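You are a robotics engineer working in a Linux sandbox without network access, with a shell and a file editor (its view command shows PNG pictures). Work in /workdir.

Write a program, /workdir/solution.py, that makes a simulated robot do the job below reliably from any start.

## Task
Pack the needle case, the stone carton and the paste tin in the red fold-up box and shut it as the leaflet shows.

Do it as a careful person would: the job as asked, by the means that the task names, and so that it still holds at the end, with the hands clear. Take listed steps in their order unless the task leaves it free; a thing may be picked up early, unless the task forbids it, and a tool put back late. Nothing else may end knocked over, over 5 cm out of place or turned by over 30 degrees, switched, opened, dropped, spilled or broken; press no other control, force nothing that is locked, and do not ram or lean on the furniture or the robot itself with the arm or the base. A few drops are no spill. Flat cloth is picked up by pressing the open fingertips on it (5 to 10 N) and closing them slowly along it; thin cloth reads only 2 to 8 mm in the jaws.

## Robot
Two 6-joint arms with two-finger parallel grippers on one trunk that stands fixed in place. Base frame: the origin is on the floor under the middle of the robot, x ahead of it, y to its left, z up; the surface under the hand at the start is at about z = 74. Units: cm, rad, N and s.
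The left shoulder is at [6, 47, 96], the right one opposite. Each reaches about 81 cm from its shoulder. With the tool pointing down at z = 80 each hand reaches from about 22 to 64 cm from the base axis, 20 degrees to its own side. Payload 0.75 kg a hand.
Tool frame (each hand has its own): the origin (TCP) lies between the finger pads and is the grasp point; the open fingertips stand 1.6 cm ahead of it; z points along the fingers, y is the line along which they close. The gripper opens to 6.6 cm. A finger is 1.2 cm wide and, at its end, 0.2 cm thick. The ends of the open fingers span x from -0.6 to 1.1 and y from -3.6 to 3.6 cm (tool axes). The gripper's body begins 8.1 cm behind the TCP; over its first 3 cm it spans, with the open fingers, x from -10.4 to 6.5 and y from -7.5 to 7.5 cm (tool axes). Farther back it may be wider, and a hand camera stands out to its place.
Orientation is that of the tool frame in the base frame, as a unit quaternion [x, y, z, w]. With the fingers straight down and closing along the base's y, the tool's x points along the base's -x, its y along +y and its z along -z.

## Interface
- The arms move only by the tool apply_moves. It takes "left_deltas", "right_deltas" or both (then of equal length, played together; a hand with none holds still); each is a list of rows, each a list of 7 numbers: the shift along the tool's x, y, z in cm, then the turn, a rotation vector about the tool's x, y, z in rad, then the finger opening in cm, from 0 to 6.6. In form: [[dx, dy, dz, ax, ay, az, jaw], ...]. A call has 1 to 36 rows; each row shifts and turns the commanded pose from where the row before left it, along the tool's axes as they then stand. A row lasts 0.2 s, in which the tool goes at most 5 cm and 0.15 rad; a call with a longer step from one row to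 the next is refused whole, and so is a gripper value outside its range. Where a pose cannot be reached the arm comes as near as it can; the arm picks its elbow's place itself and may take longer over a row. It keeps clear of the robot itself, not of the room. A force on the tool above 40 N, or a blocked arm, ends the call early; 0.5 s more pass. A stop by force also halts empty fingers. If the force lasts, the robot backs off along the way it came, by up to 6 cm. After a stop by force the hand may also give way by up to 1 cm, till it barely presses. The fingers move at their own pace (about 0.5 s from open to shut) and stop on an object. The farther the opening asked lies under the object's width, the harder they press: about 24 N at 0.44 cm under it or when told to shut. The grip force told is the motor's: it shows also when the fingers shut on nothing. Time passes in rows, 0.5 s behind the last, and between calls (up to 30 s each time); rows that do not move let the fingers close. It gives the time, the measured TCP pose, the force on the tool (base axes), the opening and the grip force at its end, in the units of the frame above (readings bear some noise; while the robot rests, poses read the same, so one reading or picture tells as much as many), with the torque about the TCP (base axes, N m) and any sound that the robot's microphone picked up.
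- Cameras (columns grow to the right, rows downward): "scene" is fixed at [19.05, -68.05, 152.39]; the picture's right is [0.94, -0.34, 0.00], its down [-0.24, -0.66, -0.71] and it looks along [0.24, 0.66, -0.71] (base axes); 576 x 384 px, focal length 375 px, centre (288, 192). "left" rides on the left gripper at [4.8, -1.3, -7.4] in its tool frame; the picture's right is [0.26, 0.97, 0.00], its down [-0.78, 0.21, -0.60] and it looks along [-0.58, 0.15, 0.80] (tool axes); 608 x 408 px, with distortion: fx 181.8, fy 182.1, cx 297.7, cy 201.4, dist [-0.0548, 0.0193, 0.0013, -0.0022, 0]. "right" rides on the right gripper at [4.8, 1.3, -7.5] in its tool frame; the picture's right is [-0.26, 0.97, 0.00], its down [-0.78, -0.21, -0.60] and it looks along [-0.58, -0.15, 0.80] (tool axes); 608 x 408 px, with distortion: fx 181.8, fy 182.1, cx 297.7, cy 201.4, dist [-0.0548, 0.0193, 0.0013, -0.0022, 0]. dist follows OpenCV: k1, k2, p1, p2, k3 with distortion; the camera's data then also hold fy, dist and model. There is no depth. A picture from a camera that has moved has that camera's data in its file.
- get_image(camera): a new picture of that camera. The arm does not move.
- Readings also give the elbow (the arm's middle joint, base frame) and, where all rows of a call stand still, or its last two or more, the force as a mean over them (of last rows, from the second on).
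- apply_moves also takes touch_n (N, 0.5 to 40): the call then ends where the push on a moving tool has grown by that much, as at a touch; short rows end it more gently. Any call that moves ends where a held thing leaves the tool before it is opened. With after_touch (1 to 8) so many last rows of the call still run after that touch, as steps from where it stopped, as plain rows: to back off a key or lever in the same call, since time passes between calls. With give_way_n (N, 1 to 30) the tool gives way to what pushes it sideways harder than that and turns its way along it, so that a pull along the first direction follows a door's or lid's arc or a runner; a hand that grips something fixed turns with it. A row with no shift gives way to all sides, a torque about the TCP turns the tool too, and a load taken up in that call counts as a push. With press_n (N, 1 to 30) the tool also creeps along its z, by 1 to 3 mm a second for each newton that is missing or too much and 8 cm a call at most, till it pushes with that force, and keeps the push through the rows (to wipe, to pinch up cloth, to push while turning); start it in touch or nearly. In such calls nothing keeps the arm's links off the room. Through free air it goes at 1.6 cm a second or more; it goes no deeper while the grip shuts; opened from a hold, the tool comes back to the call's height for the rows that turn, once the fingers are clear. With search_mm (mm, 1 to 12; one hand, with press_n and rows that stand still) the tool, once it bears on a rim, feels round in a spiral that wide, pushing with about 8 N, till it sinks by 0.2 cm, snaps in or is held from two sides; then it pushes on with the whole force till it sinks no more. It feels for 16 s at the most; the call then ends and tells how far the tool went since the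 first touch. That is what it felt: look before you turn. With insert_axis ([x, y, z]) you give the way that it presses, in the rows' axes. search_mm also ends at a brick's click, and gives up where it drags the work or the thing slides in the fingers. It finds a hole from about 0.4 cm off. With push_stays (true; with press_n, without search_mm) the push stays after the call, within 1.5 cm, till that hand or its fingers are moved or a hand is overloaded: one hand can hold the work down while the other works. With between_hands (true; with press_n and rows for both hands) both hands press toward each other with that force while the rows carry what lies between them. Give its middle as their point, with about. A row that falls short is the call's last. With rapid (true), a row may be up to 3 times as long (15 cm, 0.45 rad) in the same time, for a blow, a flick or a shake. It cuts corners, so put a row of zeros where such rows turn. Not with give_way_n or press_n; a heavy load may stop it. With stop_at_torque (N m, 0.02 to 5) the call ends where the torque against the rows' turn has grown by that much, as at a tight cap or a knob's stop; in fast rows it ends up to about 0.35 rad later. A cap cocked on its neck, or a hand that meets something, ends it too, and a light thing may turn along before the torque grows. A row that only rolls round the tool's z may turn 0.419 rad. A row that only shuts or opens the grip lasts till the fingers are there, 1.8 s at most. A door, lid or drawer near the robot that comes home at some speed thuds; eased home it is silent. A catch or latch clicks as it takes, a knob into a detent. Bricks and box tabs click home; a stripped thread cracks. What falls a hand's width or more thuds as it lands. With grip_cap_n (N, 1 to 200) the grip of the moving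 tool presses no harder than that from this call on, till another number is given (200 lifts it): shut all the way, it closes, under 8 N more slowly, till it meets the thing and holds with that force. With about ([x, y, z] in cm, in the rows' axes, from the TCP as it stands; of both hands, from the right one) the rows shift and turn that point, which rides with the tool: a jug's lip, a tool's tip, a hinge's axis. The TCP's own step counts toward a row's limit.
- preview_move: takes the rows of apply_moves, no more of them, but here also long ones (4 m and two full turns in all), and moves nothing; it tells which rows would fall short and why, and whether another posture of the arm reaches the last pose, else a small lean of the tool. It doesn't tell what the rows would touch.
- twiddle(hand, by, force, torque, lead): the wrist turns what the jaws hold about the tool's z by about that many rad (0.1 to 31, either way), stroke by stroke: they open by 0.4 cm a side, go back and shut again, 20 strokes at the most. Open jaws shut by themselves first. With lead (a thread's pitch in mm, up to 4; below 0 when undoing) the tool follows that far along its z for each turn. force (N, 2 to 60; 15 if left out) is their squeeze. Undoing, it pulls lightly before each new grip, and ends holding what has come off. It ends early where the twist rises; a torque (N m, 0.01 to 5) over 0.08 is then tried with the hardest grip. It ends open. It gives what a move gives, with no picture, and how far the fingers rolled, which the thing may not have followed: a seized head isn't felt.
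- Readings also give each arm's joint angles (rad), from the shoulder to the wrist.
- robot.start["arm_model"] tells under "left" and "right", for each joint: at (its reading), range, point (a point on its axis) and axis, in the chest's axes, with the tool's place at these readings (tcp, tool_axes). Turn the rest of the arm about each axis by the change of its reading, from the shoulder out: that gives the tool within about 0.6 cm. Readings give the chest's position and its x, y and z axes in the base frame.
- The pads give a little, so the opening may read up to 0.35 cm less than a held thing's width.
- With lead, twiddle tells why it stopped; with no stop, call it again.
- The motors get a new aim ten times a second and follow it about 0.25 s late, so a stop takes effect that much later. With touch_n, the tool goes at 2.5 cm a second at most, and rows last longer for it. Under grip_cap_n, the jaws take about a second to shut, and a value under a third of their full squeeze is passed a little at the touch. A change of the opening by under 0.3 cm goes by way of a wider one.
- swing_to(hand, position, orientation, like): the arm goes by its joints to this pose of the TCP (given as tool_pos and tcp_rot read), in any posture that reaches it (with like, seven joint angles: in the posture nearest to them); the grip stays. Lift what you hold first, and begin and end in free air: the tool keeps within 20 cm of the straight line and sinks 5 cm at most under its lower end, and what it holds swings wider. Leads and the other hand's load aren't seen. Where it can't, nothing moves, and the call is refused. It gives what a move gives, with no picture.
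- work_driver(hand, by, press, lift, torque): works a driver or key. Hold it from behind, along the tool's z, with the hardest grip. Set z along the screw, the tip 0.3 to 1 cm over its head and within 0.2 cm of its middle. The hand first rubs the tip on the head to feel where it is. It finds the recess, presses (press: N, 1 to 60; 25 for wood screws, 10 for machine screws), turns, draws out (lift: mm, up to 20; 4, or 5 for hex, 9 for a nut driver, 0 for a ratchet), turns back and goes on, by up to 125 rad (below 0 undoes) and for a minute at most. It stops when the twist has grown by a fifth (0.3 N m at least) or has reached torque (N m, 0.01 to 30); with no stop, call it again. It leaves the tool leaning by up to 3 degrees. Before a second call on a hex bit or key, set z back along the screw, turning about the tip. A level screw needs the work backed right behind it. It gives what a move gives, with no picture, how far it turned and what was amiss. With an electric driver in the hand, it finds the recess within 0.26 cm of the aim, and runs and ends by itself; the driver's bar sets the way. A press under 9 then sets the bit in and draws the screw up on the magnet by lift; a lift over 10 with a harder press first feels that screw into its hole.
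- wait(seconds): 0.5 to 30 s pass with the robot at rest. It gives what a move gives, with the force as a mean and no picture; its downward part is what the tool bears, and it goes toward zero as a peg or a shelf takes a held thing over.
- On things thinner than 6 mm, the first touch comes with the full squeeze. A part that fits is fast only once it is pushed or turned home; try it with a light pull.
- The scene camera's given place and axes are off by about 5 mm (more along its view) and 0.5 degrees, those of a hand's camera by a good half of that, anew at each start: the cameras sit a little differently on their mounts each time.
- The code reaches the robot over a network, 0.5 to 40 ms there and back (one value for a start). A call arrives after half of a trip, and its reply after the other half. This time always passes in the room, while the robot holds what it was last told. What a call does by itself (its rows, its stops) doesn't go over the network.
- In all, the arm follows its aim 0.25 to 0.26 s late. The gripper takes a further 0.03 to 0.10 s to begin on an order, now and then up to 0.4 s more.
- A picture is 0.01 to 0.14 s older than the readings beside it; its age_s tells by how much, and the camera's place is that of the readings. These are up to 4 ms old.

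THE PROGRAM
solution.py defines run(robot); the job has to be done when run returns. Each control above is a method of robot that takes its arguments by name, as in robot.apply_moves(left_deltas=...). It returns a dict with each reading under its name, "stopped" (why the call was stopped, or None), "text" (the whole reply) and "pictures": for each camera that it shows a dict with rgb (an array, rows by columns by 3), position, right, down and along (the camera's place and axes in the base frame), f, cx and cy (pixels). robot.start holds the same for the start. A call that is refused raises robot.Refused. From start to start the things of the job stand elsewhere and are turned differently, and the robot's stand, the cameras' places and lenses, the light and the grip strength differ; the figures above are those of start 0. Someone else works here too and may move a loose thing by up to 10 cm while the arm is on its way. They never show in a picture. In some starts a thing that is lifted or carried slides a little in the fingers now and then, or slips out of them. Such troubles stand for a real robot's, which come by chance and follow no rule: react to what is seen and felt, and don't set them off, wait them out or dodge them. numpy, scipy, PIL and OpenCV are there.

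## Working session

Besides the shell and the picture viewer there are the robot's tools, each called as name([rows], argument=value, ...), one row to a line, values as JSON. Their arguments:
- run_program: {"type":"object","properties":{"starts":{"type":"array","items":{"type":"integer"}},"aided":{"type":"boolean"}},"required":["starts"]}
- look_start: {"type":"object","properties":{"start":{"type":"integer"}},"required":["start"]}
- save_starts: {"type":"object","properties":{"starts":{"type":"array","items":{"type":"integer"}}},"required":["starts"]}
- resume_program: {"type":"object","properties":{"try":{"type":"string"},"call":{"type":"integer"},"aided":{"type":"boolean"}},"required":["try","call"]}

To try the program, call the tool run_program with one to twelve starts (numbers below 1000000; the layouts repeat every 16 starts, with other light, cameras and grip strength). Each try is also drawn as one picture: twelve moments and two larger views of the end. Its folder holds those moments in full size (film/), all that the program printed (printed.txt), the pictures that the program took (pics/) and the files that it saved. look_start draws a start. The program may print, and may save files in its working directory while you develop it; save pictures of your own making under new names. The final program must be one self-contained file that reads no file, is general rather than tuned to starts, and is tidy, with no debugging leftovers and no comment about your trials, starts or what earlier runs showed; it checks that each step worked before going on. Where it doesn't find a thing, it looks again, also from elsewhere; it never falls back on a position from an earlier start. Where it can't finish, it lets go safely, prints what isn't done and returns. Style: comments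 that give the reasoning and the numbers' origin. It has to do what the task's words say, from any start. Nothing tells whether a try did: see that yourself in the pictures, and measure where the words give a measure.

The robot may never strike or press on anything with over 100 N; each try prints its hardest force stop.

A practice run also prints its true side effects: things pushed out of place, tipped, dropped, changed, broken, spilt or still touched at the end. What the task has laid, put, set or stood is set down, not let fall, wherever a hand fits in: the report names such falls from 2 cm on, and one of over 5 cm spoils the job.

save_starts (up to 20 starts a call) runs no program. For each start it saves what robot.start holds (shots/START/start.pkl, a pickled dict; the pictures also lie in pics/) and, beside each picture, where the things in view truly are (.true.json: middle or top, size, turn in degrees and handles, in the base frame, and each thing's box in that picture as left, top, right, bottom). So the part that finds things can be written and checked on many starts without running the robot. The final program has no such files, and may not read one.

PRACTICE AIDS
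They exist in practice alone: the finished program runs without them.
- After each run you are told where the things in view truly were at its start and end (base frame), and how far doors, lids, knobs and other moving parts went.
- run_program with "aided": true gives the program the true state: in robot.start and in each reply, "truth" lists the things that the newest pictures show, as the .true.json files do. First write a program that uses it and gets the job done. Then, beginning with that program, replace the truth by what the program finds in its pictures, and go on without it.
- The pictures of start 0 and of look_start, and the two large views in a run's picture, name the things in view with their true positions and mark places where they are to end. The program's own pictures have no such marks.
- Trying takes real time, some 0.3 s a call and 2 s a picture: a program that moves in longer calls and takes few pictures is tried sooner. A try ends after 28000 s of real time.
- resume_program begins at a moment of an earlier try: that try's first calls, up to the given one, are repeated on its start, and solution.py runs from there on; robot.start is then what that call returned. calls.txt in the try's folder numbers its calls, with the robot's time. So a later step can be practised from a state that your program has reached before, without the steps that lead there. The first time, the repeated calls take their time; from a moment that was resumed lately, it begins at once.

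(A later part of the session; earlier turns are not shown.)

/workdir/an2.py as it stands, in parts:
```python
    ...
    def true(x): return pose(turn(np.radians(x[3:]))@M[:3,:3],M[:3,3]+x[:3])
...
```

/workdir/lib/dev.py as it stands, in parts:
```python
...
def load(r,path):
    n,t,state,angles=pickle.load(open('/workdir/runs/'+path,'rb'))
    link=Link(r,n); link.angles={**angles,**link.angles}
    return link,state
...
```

```bash
cd /workdir; cut -c1-260 runs/090_start222/log.txt
```

```text
STAGE 0 find the box and the things #0 t=0 real 0
   blank [ 38.5   3.  184. ] 0.95054066
   camera 307 [ 0.44  0.51  0.81 -0.53  0.6  -0.54]
   camera 204 [-0.19  0.13  0.2  -0.58  0.51  0.05]
   camera 183 [-0.14  0.03 -0.07  0.09  0.5  -0.04]
   camera 276 [ 0.02  0.01  0.02 -0.11 -0.07 -0.16]
   camera 221 [-0.24  0.2  -0.03  0.31  0.3  -0.07]
   camera 157 [-0.03 -0.03 -0.06 -0.28 -0.03  0.19]
   camera 157 [ 0.09 -0.05 -0.2  -0.02 -0.25 -0.14]
   camera 132 [-0.04 -0.16 -0.33 -0.13  0.15  0.29]
   camera 154 [ 0.19 -0.09 -0.13 -0.11 -0.05  0.01]
   camera 227 [-0.54  0.68  0.35  0.06  0.5   3.71]
   camera 232 [ 0.31  0.28  0.25 -0.93 -0.32  0.31]
   camera 152 [-0.16  0.01 -0.08  0.07  0.18  0.35]
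   camera 195 [-0.16 -0.17 -0.08 -0.55  0.08  0.16]
   camera 194 [-0.17 -0.14  0.08 -0.19  0.21 -0.01]
   camera 128 [ 0.02  0.14  0.03 -0.05 -0.04 -0.04]
   camera 97 [ 0.   -0.09 -0.14 -0.26  0.12  0.06]
   camera 115 [ 0.03 -0.05 -0.1   0.05 -0.07 -0.09]
   camera 114 [ 0.02 -0.03  0.   -0.22 -0.02 -0.  ]
   calibration [ 37.54   2.95 182.4 ] [[ 0.09 -0.03  0.1  -0.28 -0.33  0.87 -0.12 -0.02  0.14 -0.34 -0.08  0.02]
 [-0.78 -0.24 -0.22  2.58  0.58  1.34  0.13 -0.03 -0.02 -0.47  0.34  0.13]] 0.4908779637976649
   blank [ 38.5   3.  184. ] 0.9509598
   foot 51.5
  ITEM #45 needle [27.2 36.6 81.5] 0.21 err 0.0 0.3 -1 z 0.9 tilt 0
  ITEM #45 stone  [ 46.9 -39.7 -10.1] 0.23 err 0.1 0.4 -1 z 1.0 tilt 0
  ITEM #45 paste  [ 49.1  26.5 -18.5] 0.23 err 0.1 0.0 0 z 1.0 tilt 0
CHECKPOINT 1 call 45
STAGE 1 make room #45 t=79 real 73
  ITEM #47 needle [27.2 36.4 81.3] 0.09 err -0.0 0.1 -1 z 0.9 tilt 0
  ITEM #49 needle [27.2 36.4 81.5] 0.07 err 0.0 0.1 -1 z 0.9 tilt 0
   held (array([33.66, 43.09,  0.61]), (12.5, 3.4, 1.9), np.float64(0.13818934347099657)) [ 34.  43. 360.] -0.03199069285200551
  ITEM #56 needle [34.1 43.2 -0. ] 0.09 err 0.1 0.0 -0 z 0.9 tilt 0
  ITEM #58 paste  [49.1 26.5  1.6] 0.06 err 0.1 0.0 0 z 1.0 tilt 0
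  ITEM #60 paste  [49.2 26.6  2.5] 0.07 err 0.2 0.1 0 z 1.0 tilt 0
   held (array([47.93, 35.21,  0.09]), (5.4, 5.4, 2.0), np.float64(0.08198246946831458)) [48. 35.  0.] -0.20312729303036292
  ITEM #66 paste  [47.8 35.3  0.2] 0.06 err 0.0 0.0 0 z 1.0 tilt 0
CHECKPOINT 2 call 66
STAGE 2 fold up the sides #66 t=110 real 97
  LOOK #75 t=126 votes 231/14 at [ 36.    6.8 179.9] err 0.0 0.1 -0 | 
    . above [23.94  0.26  1.26] w 6.59 F [ 3. -2.  3.] tilt 16
    . low [23.91  0.4  -0.01] w 6.5 F [-3.  4. 14.] tilt 16
    . edge [23.15  0.37  0.11] w 4.22 F [-0.  1.  2.] tilt 16
    . down [23.14  0.44  0.08] w 4.42 F [10.  2. 12.] tilt 16
    . top [13.95  0.27 14.53] w 4.22 F [ 8. -8. -1.] tilt 16
     snap top #85 s+=3
  LOOK #89 t=155 votes 260/32 at [ 36.    7.  180.8] err -0.0 0.1 -0 | s+ 7(6)
  LOOK #96 t=167 votes 232/18 at [ 37.    6.9 180.6] err 0.1 0.1 -0 | 
   [100 t=176] ["right hand out of reach, approached as far as the arm can: row 6 (row 6: the arm would meet the robot's body; short by 0.5 cm and "]
    . above [24.11  0.29  1.95] w 6.59 F [-0. -1.  2.] tilt 16
   [101 t=178] ["right hand out of reach, approached as far as the arm can: row 4 (row 4: the arm would meet the robot's body; short by 0.3 cm and "]
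   [102 t=178] ["right hand out of reach, approached as far as the arm can: row 1 (row 1: the arm would meet the robot's body; short by 1.3 cm and "]
   [103 t=179] ["right hand out of reach, approached as far as the arm can: row 1 (row 1: the arm would meet the robot's body; short by 0.8 cm and "]
    . low [23.67  0.16  1.05] w 6.59 F [3. 6. 2.] tilt 16
    . edge [22.44 -0.21  2.2 ] w 4.67 F [ 1.  2. -2.] tilt 16
    . down [21.06  0.03  2.27] w 4.67 F [-0. -1.  3.] tilt 16
    . top [13.82  0.67 18.64] w 4.67 F [ 7. 12. -3.] tilt 16
     snap top #108 
  LOOK #112 t=196 votes 286/17 at [ 36.6   7.1 180.8] err 0.0 0.3 -0 | 
NOT DONE tip ()
   [117 t=204] ["right hand out of reach, approached as far as the arm can: row 6 (row 6: the arm would meet the robot's body; short by 0.5 cm and "]
    . above [23.95  0.1   1.86] w 6.59 F [-0. -2.  3.] tilt 16
   [118 t=205] ["right hand out of reach, approached as far as the arm can: row 2 (row 2: the arm would meet the robot's body; short by 0.5 cm and "]
   [119 t=206] ["right hand out of reach, approached as far as the arm can: row 2 (row 2: the arm would meet the robot's body; short by 0.4 cm and "]
   [120 t=207] ["right hand out of reach, approached as far as the arm can: row 1 (row 1: the arm would meet the robot's body; short by 0.8 cm and "]
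   [121 t=208] ["right hand out of reach, approached as far as the arm can: row 1 (row 1: the arm would meet the robot's body; short by 0.6 cm and "]
    . low [23.96  0.13  1.81] w 6.59 F [-0. -0.  3.] tilt 16
    . edge [22.62 -0.05  3.66] w 4.06 F [-2. -3. -2.] tilt 16
    . down [21.36  0.43  3.33] w 4.06 F [-1. -3.  2.] tilt 16
    . top [14.09  0.77 19.83] w 4.06 F [ 7. 13. -3.] tilt 16
     snap top #126 
  LOOK #130 t=225 votes 286/18 at [ 36.3   7.  180.9] err 0.0 0.2 -0 | 
NOT DONE tip ()
   [135 t=233] ["right hand out of reach, approached as far as the arm can: row 6 (row 6: the arm would meet the robot's body; short by 0.5 cm and "]
    . above [24.02  0.15  2.06] w 6.59 F [-1. -2.  3.] tilt 16
   [136 t=234] ["right hand out of reach, approached as far as the arm can: row 2 (row 2: the arm would meet the robot's body; short by 0.5 cm and "]
   [137 t=234] ["right hand out of reach, approached as far as the arm can: row 1 (row 1: the arm would meet the robot's body; short by 0.3 cm and "]
   [138 t=235] ["right hand out of reach, approached as far as the arm can: row 1 (row 1: the arm would meet the robot's body; short by 0.3 cm and "]
   [139 t=236] ["right hand out of reach, approached as far as the arm can: row 1 (row 1: the arm would meet the robot's body; short by 1.1 cm and "]
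    . low [23.74  0.29  1.61] w 6.59 F [1. 6. 2.] tilt 16
    . edge [22.94  0.85  1.54] w 4.58 F [ 0.  1. -2.] tilt 16
    . down [21.39  0.74  2.29] w 4.58 F [-0. -3.  1.] tilt 16
    . top [14.04  0.95 19.19] w 4.58 F [ 7. 12. -3.] tilt 16
     snap top #144 
  LOOK #148 t=253 votes 282/19 at [ 36.2   7.1 180.8] err 0.0 0.2 -0 | 
NOT DONE tip ()
  LOOK #156 t=267 votes 233/18 at [ 37.1   6.9 179.9] err 0.1 0.1 -0 | 
   [160 t=276] ["right hand out of reach, approached as far as the arm can: row 6 (row 6: the arm would meet the robot's body; short by 0.5 cm and "]
    . above [23.87  0.19  1.88] w 6.59 F [-1. -2.  3.] tilt 16
   [161 t=277] ["right hand out of reach, approached as far as the arm can: row 2 (row 2: the arm would meet the robot's body; short by 0.6 cm and "]
   [162 t=278] ["right hand out of reach, approached as far as the arm can: row 1 (row 1: the arm would meet the robot's body; short by 0.4 cm and "]
   [163 t=279] ["right hand out of reach, approached as far as the arm can: row 2 (row 2: the arm would meet the robot's body; short by 0.7 cm and "]
   [164 t=279] ["right hand out of reach, approached as far as the arm can: row 1 (row 1: the arm would meet the robot's body; short by 0.6 cm and "]
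    . low [24.    0.22  1.72] w 6.59 F [-0.  1.  3.] tilt 16
    . edge [22.72  0.05  3.65] w 4.0 F [-0. -0. -2.] tilt 16
    . down [21.08  0.55  3.43] w 4.0 F [ 1. -1.  3.] tilt 16
    . top [13.83  0.97 19.67] w 4.0 F [ 7. 13. -3.] tilt 16
     snap top #169 
  LOOK #173 t=297 votes 283/20 at [ 36.9   7.1 179.7] err 0.0 0.3 -0 | 
NOT DONE tip ()
Traceback (most recent call last):
  File "/workdir/probe.py", line 115, in run
    stage(); save(k+1)
    ~~~~~^^
  File "/workdir/full.py", line 1867, in sides
    self.until(lambda: of(angles[name] for name in names.values()) > least, tip)
    ~~~~~~~~~~^^^^^^^^^^^^^^^^^^^^^^^^^^^^^^^^^^^^^^^^^^^^^^^^^^^^^^^^^^^^^^^^^^
  File "/workdir/full.py", line 1750, in until
    raise Stuck("four attempts did not do it")
full.Stuck: four attempts did not do it

END #173 t=297 real 262
```

```bash
cd /workdir; ls shots | wc -l; ls shots | tr '\n' ' '; ls shots/14 shots/14/pics; cat src/2_pictures.py; cat src/5_calibration.py; python3 - <<'E'
import json,glob,numpy as np
for k in range(16):
    out=None
    for f in glob.glob(f'shots/{k}/**/*.true.json',recursive=True):
        t=json.load(open(f)); t=t if isinstance(t,list) else t.get('things',t)
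        for x in t:
            if x['name']=='leaflet': out=x
    print(k,out)
E
```

```text
16
0 1 10 11 12 13 14 15 2 3 4 5 6 7 8 9 shots/14:
pics
start.pkl

shots/14/pics:
000_left.json
000_left.png
000_left.true.json
000_right.json
000_right.png
000_right.true.json
000_scene.json
000_scene.png
000_scene.true.json
# ---------------------------------------------------------------------------------------------------- pictures

class Picture:
    """One picture, freed of lens distortion; `place` is the camera's pose in the base frame."""

    def __init__(self, data, place=None):
        u, _, vt = np.linalg.svd(np.column_stack([data["right"], data["down"], data["along"]]))
        self.place = pose(u @ vt, data["position"]) if place is None else place
        self.focal = vec(data["f"], data.get("fy", data["f"]))
        self.centre = vec(data["cx"], data["cy"]) - 0.5
        rgb = np.ascontiguousarray(data["rgb"])
        self.data = data  # dev
        if "dist" in data:
            lens = np.array([[self.focal[0], 0, self.centre[0]], [0, self.focal[1], self.centre[1]], [0, 0, 1]])
            rgb = cv2.undistort(rgb, lens, np.asarray(data["dist"], float))
        self.size = vec(rgb.shape[1], rgb.shape[0])
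        self.rgb = cv2.GaussianBlur(rgb.astype(np.float32), (0, 0), 0.6)
        # All measures are ratios to the table's brightness, so exposure drops out. `red` is 1 on card, `light`
        # is 1 on the table, and both are 0 on the black robot.
        r, g, b = cv2.split(self.rgb)
        white = np.percentile(g, 90)
        self.red = np.clip(((r - np.maximum(g, b)) / (r + 0.12 * white) - 0.16) / 0.18, 0, 1)
        self.light = np.clip((g / white - 0.22) / 0.15, 0, 1) * (1 - self.red)
        self.green = g / white
        self.shade = np.log(r + 0.1 * white)

    def pixels(self, points):
        """Pixels of points that are given in the camera's frame."""
        return points[..., :2] / np.maximum(points[..., 2:], 1e-3) * self.focal + self.centre

    def project(self, points):
        return self.pixels(carry(inverse(self.place), points))

    def rays(self, pixels):
        """Directions in the camera's frame, one unit deep."""
        return np.column_stack([(pixels - self.centre) / self.focal, np.ones(len(pixels))])

    def on_level(self, pixels, z):
        """Where the pixels' rays come down to the height z; very far off for rays that do not."""
        rays = self.rays(pixels) @ self.place[:3, :3].T
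        return self.place[:3, 3] + rays * ((z - self.place[2, 3]) / np.minimum(rays[:, 2], -1e-3))[:, None]

    def inside(self, pixels):
        return np.all((pixels > 3) & (pixels < self.size - 4), axis=-1)

    def from_above(self, image):
        """`image` as a map of the table."""
        return sample(image, self.project(MAP))


def sample(image, pixels):
    pixels = np.clip(pixels, -9, 9999).astype(np.float32)
    return cv2.remap(image, pixels[..., 0], pixels[..., 1], cv2.INTER_LINEAR)


# Maps of the table have a cell every half centimetre, with rows along x and columns along y.
CELL = 0.5
MAP = np.stack(np.meshgrid(np.arange(0, 90, CELL), np.arange(-70, 70, CELL), [TABLE_Z], indexing="ij"), -1)[:, :, 0]


def footprint(outlines, margin=0.0):
    """Map of the cells that lie in the outlines (base frame) or within `margin` of them."""
    clear = np.ones(MAP.shape[:2], np.uint8)
    for outline in outlines:
        cells = (np.asarray(outline)[:, :2] - MAP[0, 0, :2]) / CELL
        cv2.fillPoly(clear, [np.round(cells[:, ::-1] * 8).astype(np.int32)], 0, shift=3)
    return cv2.distanceTransform(clear, cv2.DIST_L2, 5) * CELL <= margin
# ---------------------------------------------------------------------------------------------------- calibration

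def viewpoints(arm, middle):
    """Poses that show `middle` from places well apart in all three wrist joints, drawn in where the reach needs it.

    The last ones lie low at the ends of the space that the arm will work in, which tells on shoulder and elbow.
    """
    out = unit((middle - arm.kin.shoulder) * [1, 1, 0])
    across = np.cross(UP, out)
    for swerve, roll, height, tilt in ((0, 0, 24, 15), (28, -55, 20, 20), (-25, 10, 17, 32),
                                       (-20, 75, 22, 10), (10, -110, 15, 30), (5, 30, 13, 10)):
        along = -UP + out * tan(tilt) + across * arm.side * tan(swerve)
        R = tool_axes(along, across) @ about(UP, roll * arm.side)
        gaze = R @ vec(-0.12, 0, 1)
        T = pose(R, middle + gaze * height / gaze[2])
        for _ in range(40):
            # The robot's own platform ends at x = 18, and the gripper is 9 cm wide on either side.
            if arm.reaches(T, margin=0.2) and T[0, 3] > 27:
                yield T
                break
            T = pose(R, T[:3, 3] + (AHEAD if T[0, 3] <= 27 else -out))
    for x, y, tilt in ((31, -3, 22), (47, 2, 16), (35, 20, 30)):
        yield pose(tool_axes(-LEFT * arm.side * tan(tilt) - UP, AHEAD * arm.side), (x, y * arm.side, TABLE_Z + 9))


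def camera_over_blank(picture, guess, unsure):
    """The camera's pose in the flat blank's frame and its covariance."""
    def frames_for(x):
        return [panel_frames(inverse(nudged(guess, x)), {})]

    # Uncalibrated, a hand camera looks up to 6 degrees past where it is thought to.
    starts, spread = [np.zeros(6)], [2, 2, 2, 6, 6, 6]
    if unsure:
        starts += [vec(0, 0, 0, a, b, c) for a in (-6, 0, 6) for b in (-6, 0, 6) for c in (-5, 5)]
    fits = [fit_edges([picture], frames_for, x, spread, (24, 16, 10, 6, 3), starts[0]) for x in starts]
    x = max(fits, key=lambda fit: fit[2])[0]
    x, covariance, matched = fit_edges([picture], frames_for, x, spread, (4, 3, 2), starts[0])
    dev.say("   camera", round(matched), x)  # dev
    return nudged(guess, x), covariance


def finger_corners(arm):
    """Per open finger, in the tool frame: a point up its front edge, the tip's two corners, one up its back edge."""
    return [np.array([(1.1, y * (1.22 if y * arm.side < 0 else 1.21), 0.3), (0.89, y, 1.6),
                      (-0.14, y, 1.6), (-0.84, y * 1.075, 0.3)]) for y in (-OPEN / 2, OPEN / 2)]


def see_fingertips(arm, pictures):
    """Pixels of the four tip corners. The fingers are what stays dark in all pictures of the hand's camera."""
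    bright = np.percentile([np.exp(p.shade) for p in pictures], 75, axis=0).astype(np.float32)
    shifts = np.array([(a, b) for a in range(-22, 23) for b in range(-22, 23)], float)
    steps = np.arange(-5, 5.01, 0.25)

    def along_edges(corners):
        for a, b in zip(corners, corners[1:]):
            normal = unit(vec(b[1] - a[1], a[0] - b[0]))
            normal *= np.sign(((a + b) / 2 - corners.mean(axis=0)) @ normal)
            yield a + np.linspace(0.18, 0.85, 12)[:, None] * (b - a), normal

    found = []
    for finger in finger_corners(arm):
        # Shift the nominal outline to where it is darkest within, then fit a line to each edge and cross them.
        corners = pictures[0].pixels(carry(inverse(arm.mount), finger))
        score = sum(np.minimum(np.log(sample(bright, P + shifts[:, None] + 2.5 * n)
                                      / sample(bright, P + shifts[:, None] - 2.5 * n)), 0.8).sum(axis=1)
                    for P, n in along_edges(corners))
        corners = corners + shifts[np.argmax(score)]
        for _ in range(3):
            lines = []
            for P, n in along_edges(corners):
                profile = sample(bright, P[:, None] + steps[None, :, None] * n)
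                rise = profile[:, 6:] - profile[:, :-6]
                rise = np.maximum(rise - 0.5 * rise.max(axis=1, keepdims=True), 0)
                edge = P + ((rise @ steps[3:-3]) / (rise.sum(axis=1) + 1e-9))[:, None] * n
                dx, dy, x, y = cv2.fitLine(edge.astype(np.float32), cv2.DIST_HUBER, 0, 0.01, 0.01).ravel()
                lines.append(vec(dy, -dx, dx * y - dy * x))
            for k in (0, 1):
                crossing = np.cross(lines[k], lines[k + 1])
                corners[[3 * k, 1 + k]] += crossing[:2] / crossing[2] - corners[1 + k]
        found.append(corners[1:3])
    return np.vstack(found)


def solve_calibration(sightings, tips, blank):
    """The blank's place, six joint offsets and six of the camera's mount per arm, and the rms miss in sigmas.

    `sightings` is {arm: [(joints, camera's pose in the blank's frame, covariance), ...]}.
    """
    def misses(x):
        box, out = lying(*x[:3]), [(x[:3] - blank) / [1, 1, 0.7]]
        for arm, own in zip(sightings, x[3:].reshape(-1, 12)):
            mount = nudged(arm.mount, own[6:])
            # The wrist's readings are off by some degrees; a camera sits some millimetres off its place.
            out.append(own / [1.5, 1.5, 1.5, 5, 3, 5, 0.25, 0.25, 0.25, 0.4, 0.4, 0.4])
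            for joints, camera, covariance in sightings[arm]:
                d = difference(camera, inverse(box) @ arm.kin.forward(joints + np.radians(own[:6])) @ mount)
                slack = np.diag([0.06] * 3 + [0.2] * 3) ** 2        # play in the joints
                out.append(np.linalg.solve(np.linalg.cholesky(covariance + slack), d))
            if arm in tips:
                picture, pixels = tips[arm]
                corners = np.vstack([finger[1:3] for finger in finger_corners(arm)])
                out.append((picture.pixels(carry(inverse(mount), corners)) - pixels).ravel() / 0.7)
        return np.concatenate(out)

    fit = least_squares(misses, np.r_[blank, np.zeros(12 * len(sightings))], loss="soft_l1", f_scale=2.0)
    return fit.x[:3], fit.x[3:].reshape(-1, 12), np.sqrt(np.mean(fit.fun ** 2))


def locate_blank(robot):
    """The flat blank's place and the fixed camera's picture; the hand cameras help where that shows too little."""
    scene = robot.picture()
    blank, seen = find_flat_blank([scene])
    if seen < 0.6:
        blank, seen = find_flat_blank([scene] + [robot.picture(arm) for arm in robot.arms])
    if seen < 0.3:
        raise Stuck("no camera shows the flat box")
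    dev.say("   blank", blank, seen)  # dev
    view = inverse(scene.place)
    return fit_edges([scene], lambda x: [panel_frames(view @ lying(*x), {})], blank, [2, 2, 4], (8, 5, 3))[0], scene


def calibrate(robot):
    """Find the errors of both arms and all cameras, with the flat blank as the target. Gives the box."""
    for arm in robot.arms:
        robot.swing(arm, arm.parked())
    blank, scene = locate_blank(robot)
    for _ in range(3):
        sightings, tips = {}, {}
        for arm in robot.arms:
            pictures, sightings[arm], own, seen_at = [], [], np.zeros(12), blank
            for T in viewpoints(arm, carry(lying(*blank), (0, 3, 0))):
                robot.travel({arm: T})
                pictures.append(robot.picture(arm))
                guess = arm.kin.forward(arm.joints + np.radians(own[:6])) @ nudged(arm.mount, own[6:])
                seen = camera_over_blank(pictures[-1], inverse(lying(*seen_at)) @ guess, len(pictures) < 3)
                sightings[arm].append((arm.joints, *seen))
                seen_at, (own,), _ = solve_calibration({arm: sightings[arm]}, {}, blank)
            tips[arm] = pictures[0], see_fingertips(arm, pictures)
            robot.travel({arm: arm.parked()})
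        place, found, miss = solve_calibration(sightings, tips, blank)
        dev.say("   calibration", place, found, miss)  # dev
        # It counts only if the blank has not been moved meanwhile.
        before, (blank, scene) = blank, locate_blank(robot)
        if np.linalg.norm(blank[:2] - before[:2]) < 0.5 and abs(wrapped(blank[2] - before[2])) < 1.5 and miss < 1.5:
            break
    else:
        raise Stuck("the pictures of the flat box do not agree with each other")
    for arm, own in zip(robot.arms, found):
        motor = arm.motor_joints(arm.goal)
        arm.offsets, arm.mount = np.radians(own[:6]), nudged(arm.mount, own[6:])
        arm.goal = arm.kin.forward(motor + arm.offsets)
    guess = inverse(lying(*place)) @ scene.place
    error = fit_edges([scene], lambda x: [panel_frames(inverse(nudged(guess, x)), {})], np.zeros(6),
                      [0.7, 0.7, 1.2, 0.6, 0.6, 0.6], (8, 5, 3, 2))[0]
    robot.scene_place = nudged(scene.place, error)
    return Box(place)
0 None
1 None
2 None
3 None
4 None
5 None
6 None
7 None
8 None
9 None
10 None
11 None
12 None
13 None
14 None
15 None
```

```bash
cd /workdir && ls && wc -l src/*.py && cat src/8_job.py
```

```text
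__pycache__
an1.py
an2.py
an3.py
an4.py
an5.py
an6.py
an7.py
build.py
cal15.pkl
clean.py
d1.txt
d2.txt
dry.py
ed.py
ends.py
feet.pkl
full.py
go.sh
lg.py
lib
mont.py
old
pics
probe.py
rect.py
rolls.py
runs
shots
sl.py
sl.sh
slack.py
solution.py
src
start0
t1.py
t10.py
t2.py
t3.py
t4.py
t5.py
t6.py
t7.py
t8.py
t9.py
ti.py
tops.py
v
votes.pkl
   124 src/1_geometry.py
    67 src/2_pictures.py
   302 src/3_box.py
   309 src/4_arms.py
   156 src/5_calibration.py
   212 src/6_items.py
   496 src/7_folds.py
   345 src/8_job.py
  2011 total
# ---------------------------------------------------------------------------------------------------- the job

def look(robot, box, cameras, *guesses, scan=()):
    """Update the model from new pictures; each guess is {crease: angle} for a state that the box may be in."""
    pictures = [robot.picture(camera) for camera in cameras]
    if box.fit(pictures, guesses, scan):
        return
    if None not in cameras:
        pictures.append(robot.picture())
    believed = box.place
    box.search(pictures)
    if not box.fit(pictures, guesses, scan):
        box.place = believed
        raise Stuck("the box does not look as it should")


def shapes(row, *angles):
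    """Guesses for a row of creases."""
    return [dict(zip(row, shape)) for shape in angles]


def viewing_pose(arm, point, distance=26, tilt=22):
    """A pose from which the camera has `point` in the part of its picture that the fingers leave clear."""
    away = -LEFT * arm.side
    axes = [tool_axes(away * tan(angle) - UP, np.cross(UP, away)) for angle in range(tilt, 60, 4)]
    poses = [pose(R, point - R @ (arm.mount[:3, 3] + distance * vec(-0.17, 0, 1))) for R in axes]
    return next(filter(arm.reaches, poses), poses[0])


def leaflet_foot(picture, box):
    """The x at which the leaflet meets the table, told by its nearest red drawing, which shows up to 5 cm beyond."""
    red = (picture.from_above(picture.red) > 0.5) & ~footprint(flat_outlines(box.place), 2) & (MAP[..., 0] > 50)
    red = cv2.morphologyEx(red.astype(np.uint8), cv2.MORPH_OPEN, np.ones((2, 2), np.uint8)) > 0
    return MAP[red][:, 0].min(initial=90) - 5


class Job:
    """The fore arm is the one at the front wall's end of the box, the aft arm the one at the lid's end."""
    # Where the box's origin is put along y (toward the fore arm), so that both arms reach what a stage needs.
    SIDES_Y, EARS_Y, CURL_Y, ROLL_Y = 7, 1, 9, 3

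    def __init__(self, link):
        self.robot, self.locked = Robot(link), ()
        # The slots keep the things 1.8 cm from the wings and leave room for the opening fingers, in this order.
        self.items = [Item("needle case", (12.5, 3.4, 1.9), "blue", (-4.3, 0.2, 90)),
                      Item("stone carton", (8.5, 3.0, 2.0), "yellow", (2.5, 3.3, 0)),
                      Item("paste tin", (5.4, 5.4, 2.0), "green", (2.4, -2.4, 90))]

    def stages(self):
        return [("find the box and the things", self.survey), ("make room", self.make_room),
                ("fold up the sides", self.sides), ("fold in the ears", self.ears),
                ("crease the front wall", self.crease_front), ("lock the front wall", self.lock_front),
                ("crease the back wall", self.crease_back), ("pack the things", self.pack),
                ("raise the back wall", self.back), ("fold the lid's wings", self.wings),
                ("fold the flap", self.flap), ("shut the lid", self.lid)]

    def until(self, done, action, *args):
        """Do something, up to four times, till the pictures bear it out."""
        for _ in range(4):
            try:
                action(*args)
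            except Stuck as trouble:
                print("Trying again:", trouble)
                self.let_go()
                self.look_afresh()
            if done():
                return
            dev.say("NOT DONE", action.__name__, args)  # dev
        raise Stuck("four attempts did not do it")

    def let_go(self):
        """Take all force off, open the jaws a little, draw back and park."""
        robot = self.robot
        for arm in robot.arms:
            T = arm.goal
            robot.move(arm, (T, arm.jaw, NO_PUSH), (T, min(OPEN, arm.width + 1.5)), T, T, backed(T, 2))
            rise(robot, arm, 14)
        robot.travel({arm: arm.parked() for arm in robot.arms})

    def look_afresh(self):
        """After a mishap any crease that has been worked on, and is not locked, may stand elsewhere."""
        loose = [name for name, angle in self.box.angles.items() if abs(angle) > 3 and name not in self.locked]
        self.inspect({self.fore: -8, self.aft: 14}, distance=36, scan=loose)

    def inspect(self, ys, *guesses, scan=(), distance=26):
        """Look at the box, each camera of {arm: y} at that place on its middle line."""
        for arm in ys:
            arm.jaw = OPEN
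        self.robot.travel({arm: viewing_pose(arm, self.box.at(0, y, 2), distance) for arm, y in ys.items()})
        look(self.robot, self.box, list(ys), *guesses, scan=scan)

    def work_place(self, y, edge=None, far=False):
        """Where the box should lie for a stage; with `edge`, for lifting its far or near edge, that far out.

        A finger beside the near edge needs the table under it (x = 25.7 or more is safe) and the gripper has to
        clear the platform; beside the far edge it needs 1.8 cm before the leaflet.
        """
        x = min(38.3, self.foot - 14.7) if edge is None else min(26.5 + edge, self.foot - (1.8 if far else 0.7) - edge)
        return vec(x, y * self.fore.side, self.box.place[2] + wrapped(self.yaw - self.box.place[2]))

    def bring(self, place):
        """Slide the box to a place, unless it is there."""
        box, hands = self.box, {self.fore: -1, self.aft: 22}
        for slack in (1, 1, 1.3, 2):
            # Only across the table is the room scarce.
            if (np.abs(place - box.place) < slack * vec(0.5 if self.foot < 58 else 0.9, 1.5, 3)).all():
                return
            drag(self.robot, box, place - box.place, hands)
            look(self.robot, box, hands)
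        raise Stuck("the box does not slide to where it is wanted")

    def survey(self):
        robot = self.robot
        self.box = box = calibrate(robot)
        # The box is turned the shorter way round till it lies along the table; `near` is the sign of its near side.
        self.near = 1 if cos(box.place[2]) < 0 else -1
        self.yaw = 180 if self.near > 0 else 0
        self.fore, self.aft = robot.arms[::self.near]
        pictures = [robot.picture(camera) for camera in (None, *robot.arms)]
        self.foot = self.fore.leaflet_x = self.aft.leaflet_x = leaflet_foot(pictures[0], box)
        dev.say("   foot", self.foot)  # dev
        for item in self.items:
            find_item(robot, item, pictures)

    def needed_room(self):
        """Map of what the blank will slide over, and of the lane in which a hand scoops up the front wall."""
        stops = [self.box.place, self.work_place(self.SIDES_Y, SIDE_X + SIDE), self.work_place(self.EARS_Y),
                 self.work_place(self.CURL_Y)]
        outlines = [outline for place in [stops[0]] + between(stops, 8) for outline in flat_outlines(place)]
        return footprint(outlines + [carry(lying(*stops[-1]), [(-3, 0, 0), (3, 0, 0), (3, -28, 0), (-3, -28, 0)])], 2)

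    def others(self, item):
        return [other for other in self.items if other is not item]

    def set_aside(self, item):
        """Carry a thing to the nearest free place at an end of the table."""
        taken = self.needed_room() | footprint([other.outline_at(other.place) for other in self.others(item)], 2.5)
        places = [vec(x, y * np.sign(item.place[1]), yaw)
                  for x in range(30, int(self.foot) - 2, 2) for y in range(33, 48, 2) for yaw in (0, 90)]
        for place in sorted(places, key=lambda place: item.apart(place, item.place)):
            x, y = np.abs(item.outline_at(place)).T
            if (x.min() > 27 and y.max() < 50 and not (footprint([item.outline_at(place)], 1) & taken).any()
                    and plan_grasp(self.robot, self.box, item, self.others(item), place)):
                return move_item(self.robot, self.box, item, self.others(item), place)
        raise Stuck(f"there is no free place for the {item.name}")

    def make_room(self):
        for item in self.items:
            def clear():
                return not (footprint([item.outline_at(item.place)]) & self.needed_room()).any()

            if not clear():
                self.until(clear, self.set_aside, item)

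    def sides(self):
        """Fold up the two sides. Each hand keeps to its own half of the box.

        Each side is first pinned while the rest of the blank is tipped up about its crease, which leaves it
        standing 10 to 15 degrees off the table; from there a pad can sweep it over.
        """
        robot, box, near, angles = self.robot, self.box, self.near, self.box.angles
        hands, tries = {near: self.aft, -near: self.fore}, {near: 0, -near: 0}
        names = {s: "side" + sign for s, sign in SIGN.items()}

        def tip():
            # The flatter side is pinned. The more the other one stands up already, the better the pad takes it.
            s = min(tries, key=lambda s: angles[names[s]] + 2 * tries[s])
            tries[s] += 1
            self.bring(self.work_place(self.SIDES_Y, SIDE_X + SIDE, far=s == near))
            C = box.crease(names[s], inward=True)
            hold_down(robot, hands[s], box.at(s * (SIDE_X + 2.3), 0), 20, 5 * C[:3, 0], 30)
            heave(robot, hands[-s], C, 2 * SIDE_X + SIDE, 47)
            robot.lift([hands[s]], 9)
            look(robot, box, robot.arms, *({names[s]: a, names[-s]: angles[names[-s]]} for a in (14, 0)))

        def fold(s, name):
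            self.bring(self.work_place(self.SIDES_Y, SIDE_X + SIDE, far=s != near))
            stagger = 2 * box.way(0, 1)[1] * hands[s].side      # each hand a little toward its own shoulder
            C = box.crease(name, stagger)
            hold_down(robot, hands[-s], box.at(-4.5 * s, -stagger), 20, 4 * C[:3, 0])
            sweep_side(robot, hands[s], C, angles[name])
            robot.lift([hands[-s]], 9)
            look(robot, box, robot.arms, {name: 88}, {name: 55}, {name: angles[name]})

        for least, of in ((3, max), (7, min)):
            self.until(lambda: of(angles[name] for name in names.values()) > least, tip)
        for s in (-near, near):
            self.until(lambda: angles[names[s]] > 78, fold, s, names[s])

    def ears(self):
        robot, box = self.robot, self.box

        def fold(end, arm, holder, y, least):
            self.bring(self.work_place(self.EARS_Y))
            pair = [end + sign for sign in "+-"]
            # Folding a side presses its ears on the table and leaves them bent outward, by up to 45 degrees.
            self.inspect({arm: 1.1 * y}, scan=pair)
            hold_down(robot, holder, box.at(0, -1.15 * y), 15)
            for name in pair:
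                # The front ears get caught in the front wall. Those at the back have to stand square by
                # themselves, or the lid's wings would come down on them; so they are folded much further.
                if box.angles[name] <= least and end == "front ear":
                    twist_ear(robot, arm, box, name, 142, 6)
                elif box.angles[name] <= least:
                    twist_ear(robot, arm, box, name, 115, 1)
                    squeeze_ear(robot, arm, box, name)
            robot.lift([holder], 10)
            self.inspect({arm: y, holder: -0.5 * y}, scan=pair)

        for end, *how, least in (("front ear", self.fore, self.aft, -9, 68), ("back ear", self.aft, self.fore, 9, 78)):
            self.until(lambda: min(box.angles[end + sign] for sign in "+-") > least, fold, end, *how, least)

    def crease_front(self):
        robot, box, fore, aft, angles = self.robot, self.box, self.fore, self.aft, self.box.angles

        def curl():
            self.bring(self.work_place(self.CURL_Y))
            self.inspect({fore: -15, aft: 3}, distance=24)
            before = [angles[name] for name in FRONT_ROW]
            curl_front(robot, fore, aft, box, self.near)
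            self.inspect({fore: -13, aft: 3}, *shapes(FRONT_ROW, (24, 2, 65), before))

        self.until(lambda: angles["front"] > 15 and angles["top"] + angles["inner"] > 45, curl)

    def lock_front(self):
        robot, box, fore, aft, angles = self.robot, self.box, self.fore, self.aft, self.box.angles
        locked = {"front": 90, "top": 86, "inner": 94, "front ear+": 90, "front ear-": 90, "side+": 89, "side-": 89}

        def roll():
            self.bring(self.work_place(self.ROLL_Y))
            hold_down(robot, aft, box.at(2 * self.near, 3), 20, 4 * box.way(0, -1), 34)
            for name in ("side+", "side-"):
                if angles[name] < 84:
                    nudge_side(robot, fore, box, name)
            rise(robot, fore, 14)
            self.inspect({fore: -13})
            roll_front(robot, fore, aft, box, self.near)
            # Unless its tabs hold it, the wall springs back by 30 degrees or so.
            self.inspect({fore: -9, aft: 3}, locked, {"front": 58, "top": 45, "inner": 65})

        self.until(lambda: angles["front"] > 80 and angles["top"] + angles["inner"] > 160, roll)
        self.locked = locked
        # The tabs click a little before they are fully home, so the ridge is pressed once more above the inner wall.
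        hold_down(robot, fore, box.at(0, 0.2 - EAR_Y, WALL), 26, tilt=0)
        robot.wait(3)
        dev.snap("pressed", fore)  # dev
        robot.lift([fore], 7)

    def crease_back(self):
        """While the tray is empty, tipping it leaves the lid's end off the table, where a hand can take it later."""
        robot, box, further_each_time = self.robot, self.box, iter((33, 39, 45, 51))

        def tip():
            self.bring(self.work_place(self.ROLL_Y))
            hold_down(robot, self.aft, box.at(0, WALL_Y + 3.5), 20, 5 * box.way(0, -1), 40)
            tip_tray(robot, self.fore, box, next(further_each_time))
            robot.lift([self.aft], 10)
            self.inspect({self.fore: -5, self.aft: 24}, *shapes(BACK_ROW, (9, 0, 0), (0, 0, 0)), distance=30)

        self.until(lambda: box.end_height(BACK_ROW) > 2.2, tip)

    def pack(self):
        robot, box = self.robot, self.box

        def slot(item):
            x, y, yaw = item.slot
            return vec(*box.at(x * self.near, y)[:2], box.place[2] + yaw)

        def put(item):
            if not plan_grasp(robot, box, item, self.others(item), slot(item)):
                self.set_aside(item)
            move_item(robot, box, item, self.others(item), slot(item))

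        for item in self.items:
            self.until(lambda: item.apart(item.place, slot(item)) < 1.0, put, item)

    def look_at_lid(self, *guesses):
        self.aft.jaw = OPEN
        self.robot.travel({self.aft: viewing_pose(self.aft, self.box.at(0, 25, 8), 30, 30)})
        look(self.robot, self.box, [self.aft, None], *guesses)

    def hold_front(self):
        """Have the fore hand hold the box, unless it does already."""
        if not self.fore.push.any():
            self.inspect({self.fore: -8, self.aft: 22}, distance=34 if self.box.angles["back"] > 5 else 26)
            grip_front(self.robot, self.fore, self.box)

    def back(self):
        def lift():
            self.hold_front()
            raise_back(self.robot, self.aft, self.box)
            self.look_at_lid(*shapes(BACK_ROW, *((a, 5, 0) for a in range(4, 45, 8))))

        self.until(lambda: self.box.angles["back"] > 20, lift)

    def wings(self):
        robot, box, aft, angles = self.robot, self.box, self.aft, self.box.angles

        def fold(s, name):
            self.hold_front()
            before = angles[name]
            twist_wing(robot, aft, box, s)
            self.look_at_lid({name: 85}, {name: 55}, {name: before})

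        for s in (self.near, -self.near):
            self.until(lambda: angles["wing" + SIGN[s]] > 78, fold, s, "wing" + SIGN[s])

    def flap(self):
        robot, box, fore, angles = self.robot, self.box, self.fore, self.box.angles

        def fold():
            self.hold_front()
            fold_flap(robot, self.aft, box)
            self.look_at_lid(*shapes(BACK_ROW, *((a, 3, b) for a in (20, 28, 36) for b in (65, 20))))

        self.until(lambda: angles["flap"] > 50, fold)
        robot.move(fore, (fore.goal, 0.0, NO_PUSH), (fore.goal, 3.2), fore.goal, fore.goal, raised(fore.goal, 8))

    def lid(self):
        robot, box, angles = self.robot, self.box, self.box.angles

        def shut():
            shut_lid(robot, self.fore, self.aft, box)
            robot.wait(5)       # a lid that does not hold has opened by then
            states = [(90, 90, 90), (85, 82, 70), (75, 65, 65), (55, 50, 65), (50, 25, 65)]
            self.inspect({self.fore: -8, self.aft: 8}, *shapes(BACK_ROW, *states), distance=34)

        self.until(lambda: angles["back"] > 82 and angles["back"] + angles["lid"] > 175, shut)


def run(robot):
    job = Job(robot)
    stages = job.stages()
    for number, (_, stage) in enumerate(stages):
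        try:
            stage()
        except (Stuck, robot.Refused) as trouble:
            print(f"Stopped: {trouble}. Not done: " + "; ".join(text for text, _ in stages[number:]) + ".")
            break
    else:
        print("The three things are packed and the box is shut.")
    try:
        job.let_go()
    except (Stuck, robot.Refused) as trouble:
        print("The hands could not be parked:", trouble)
```

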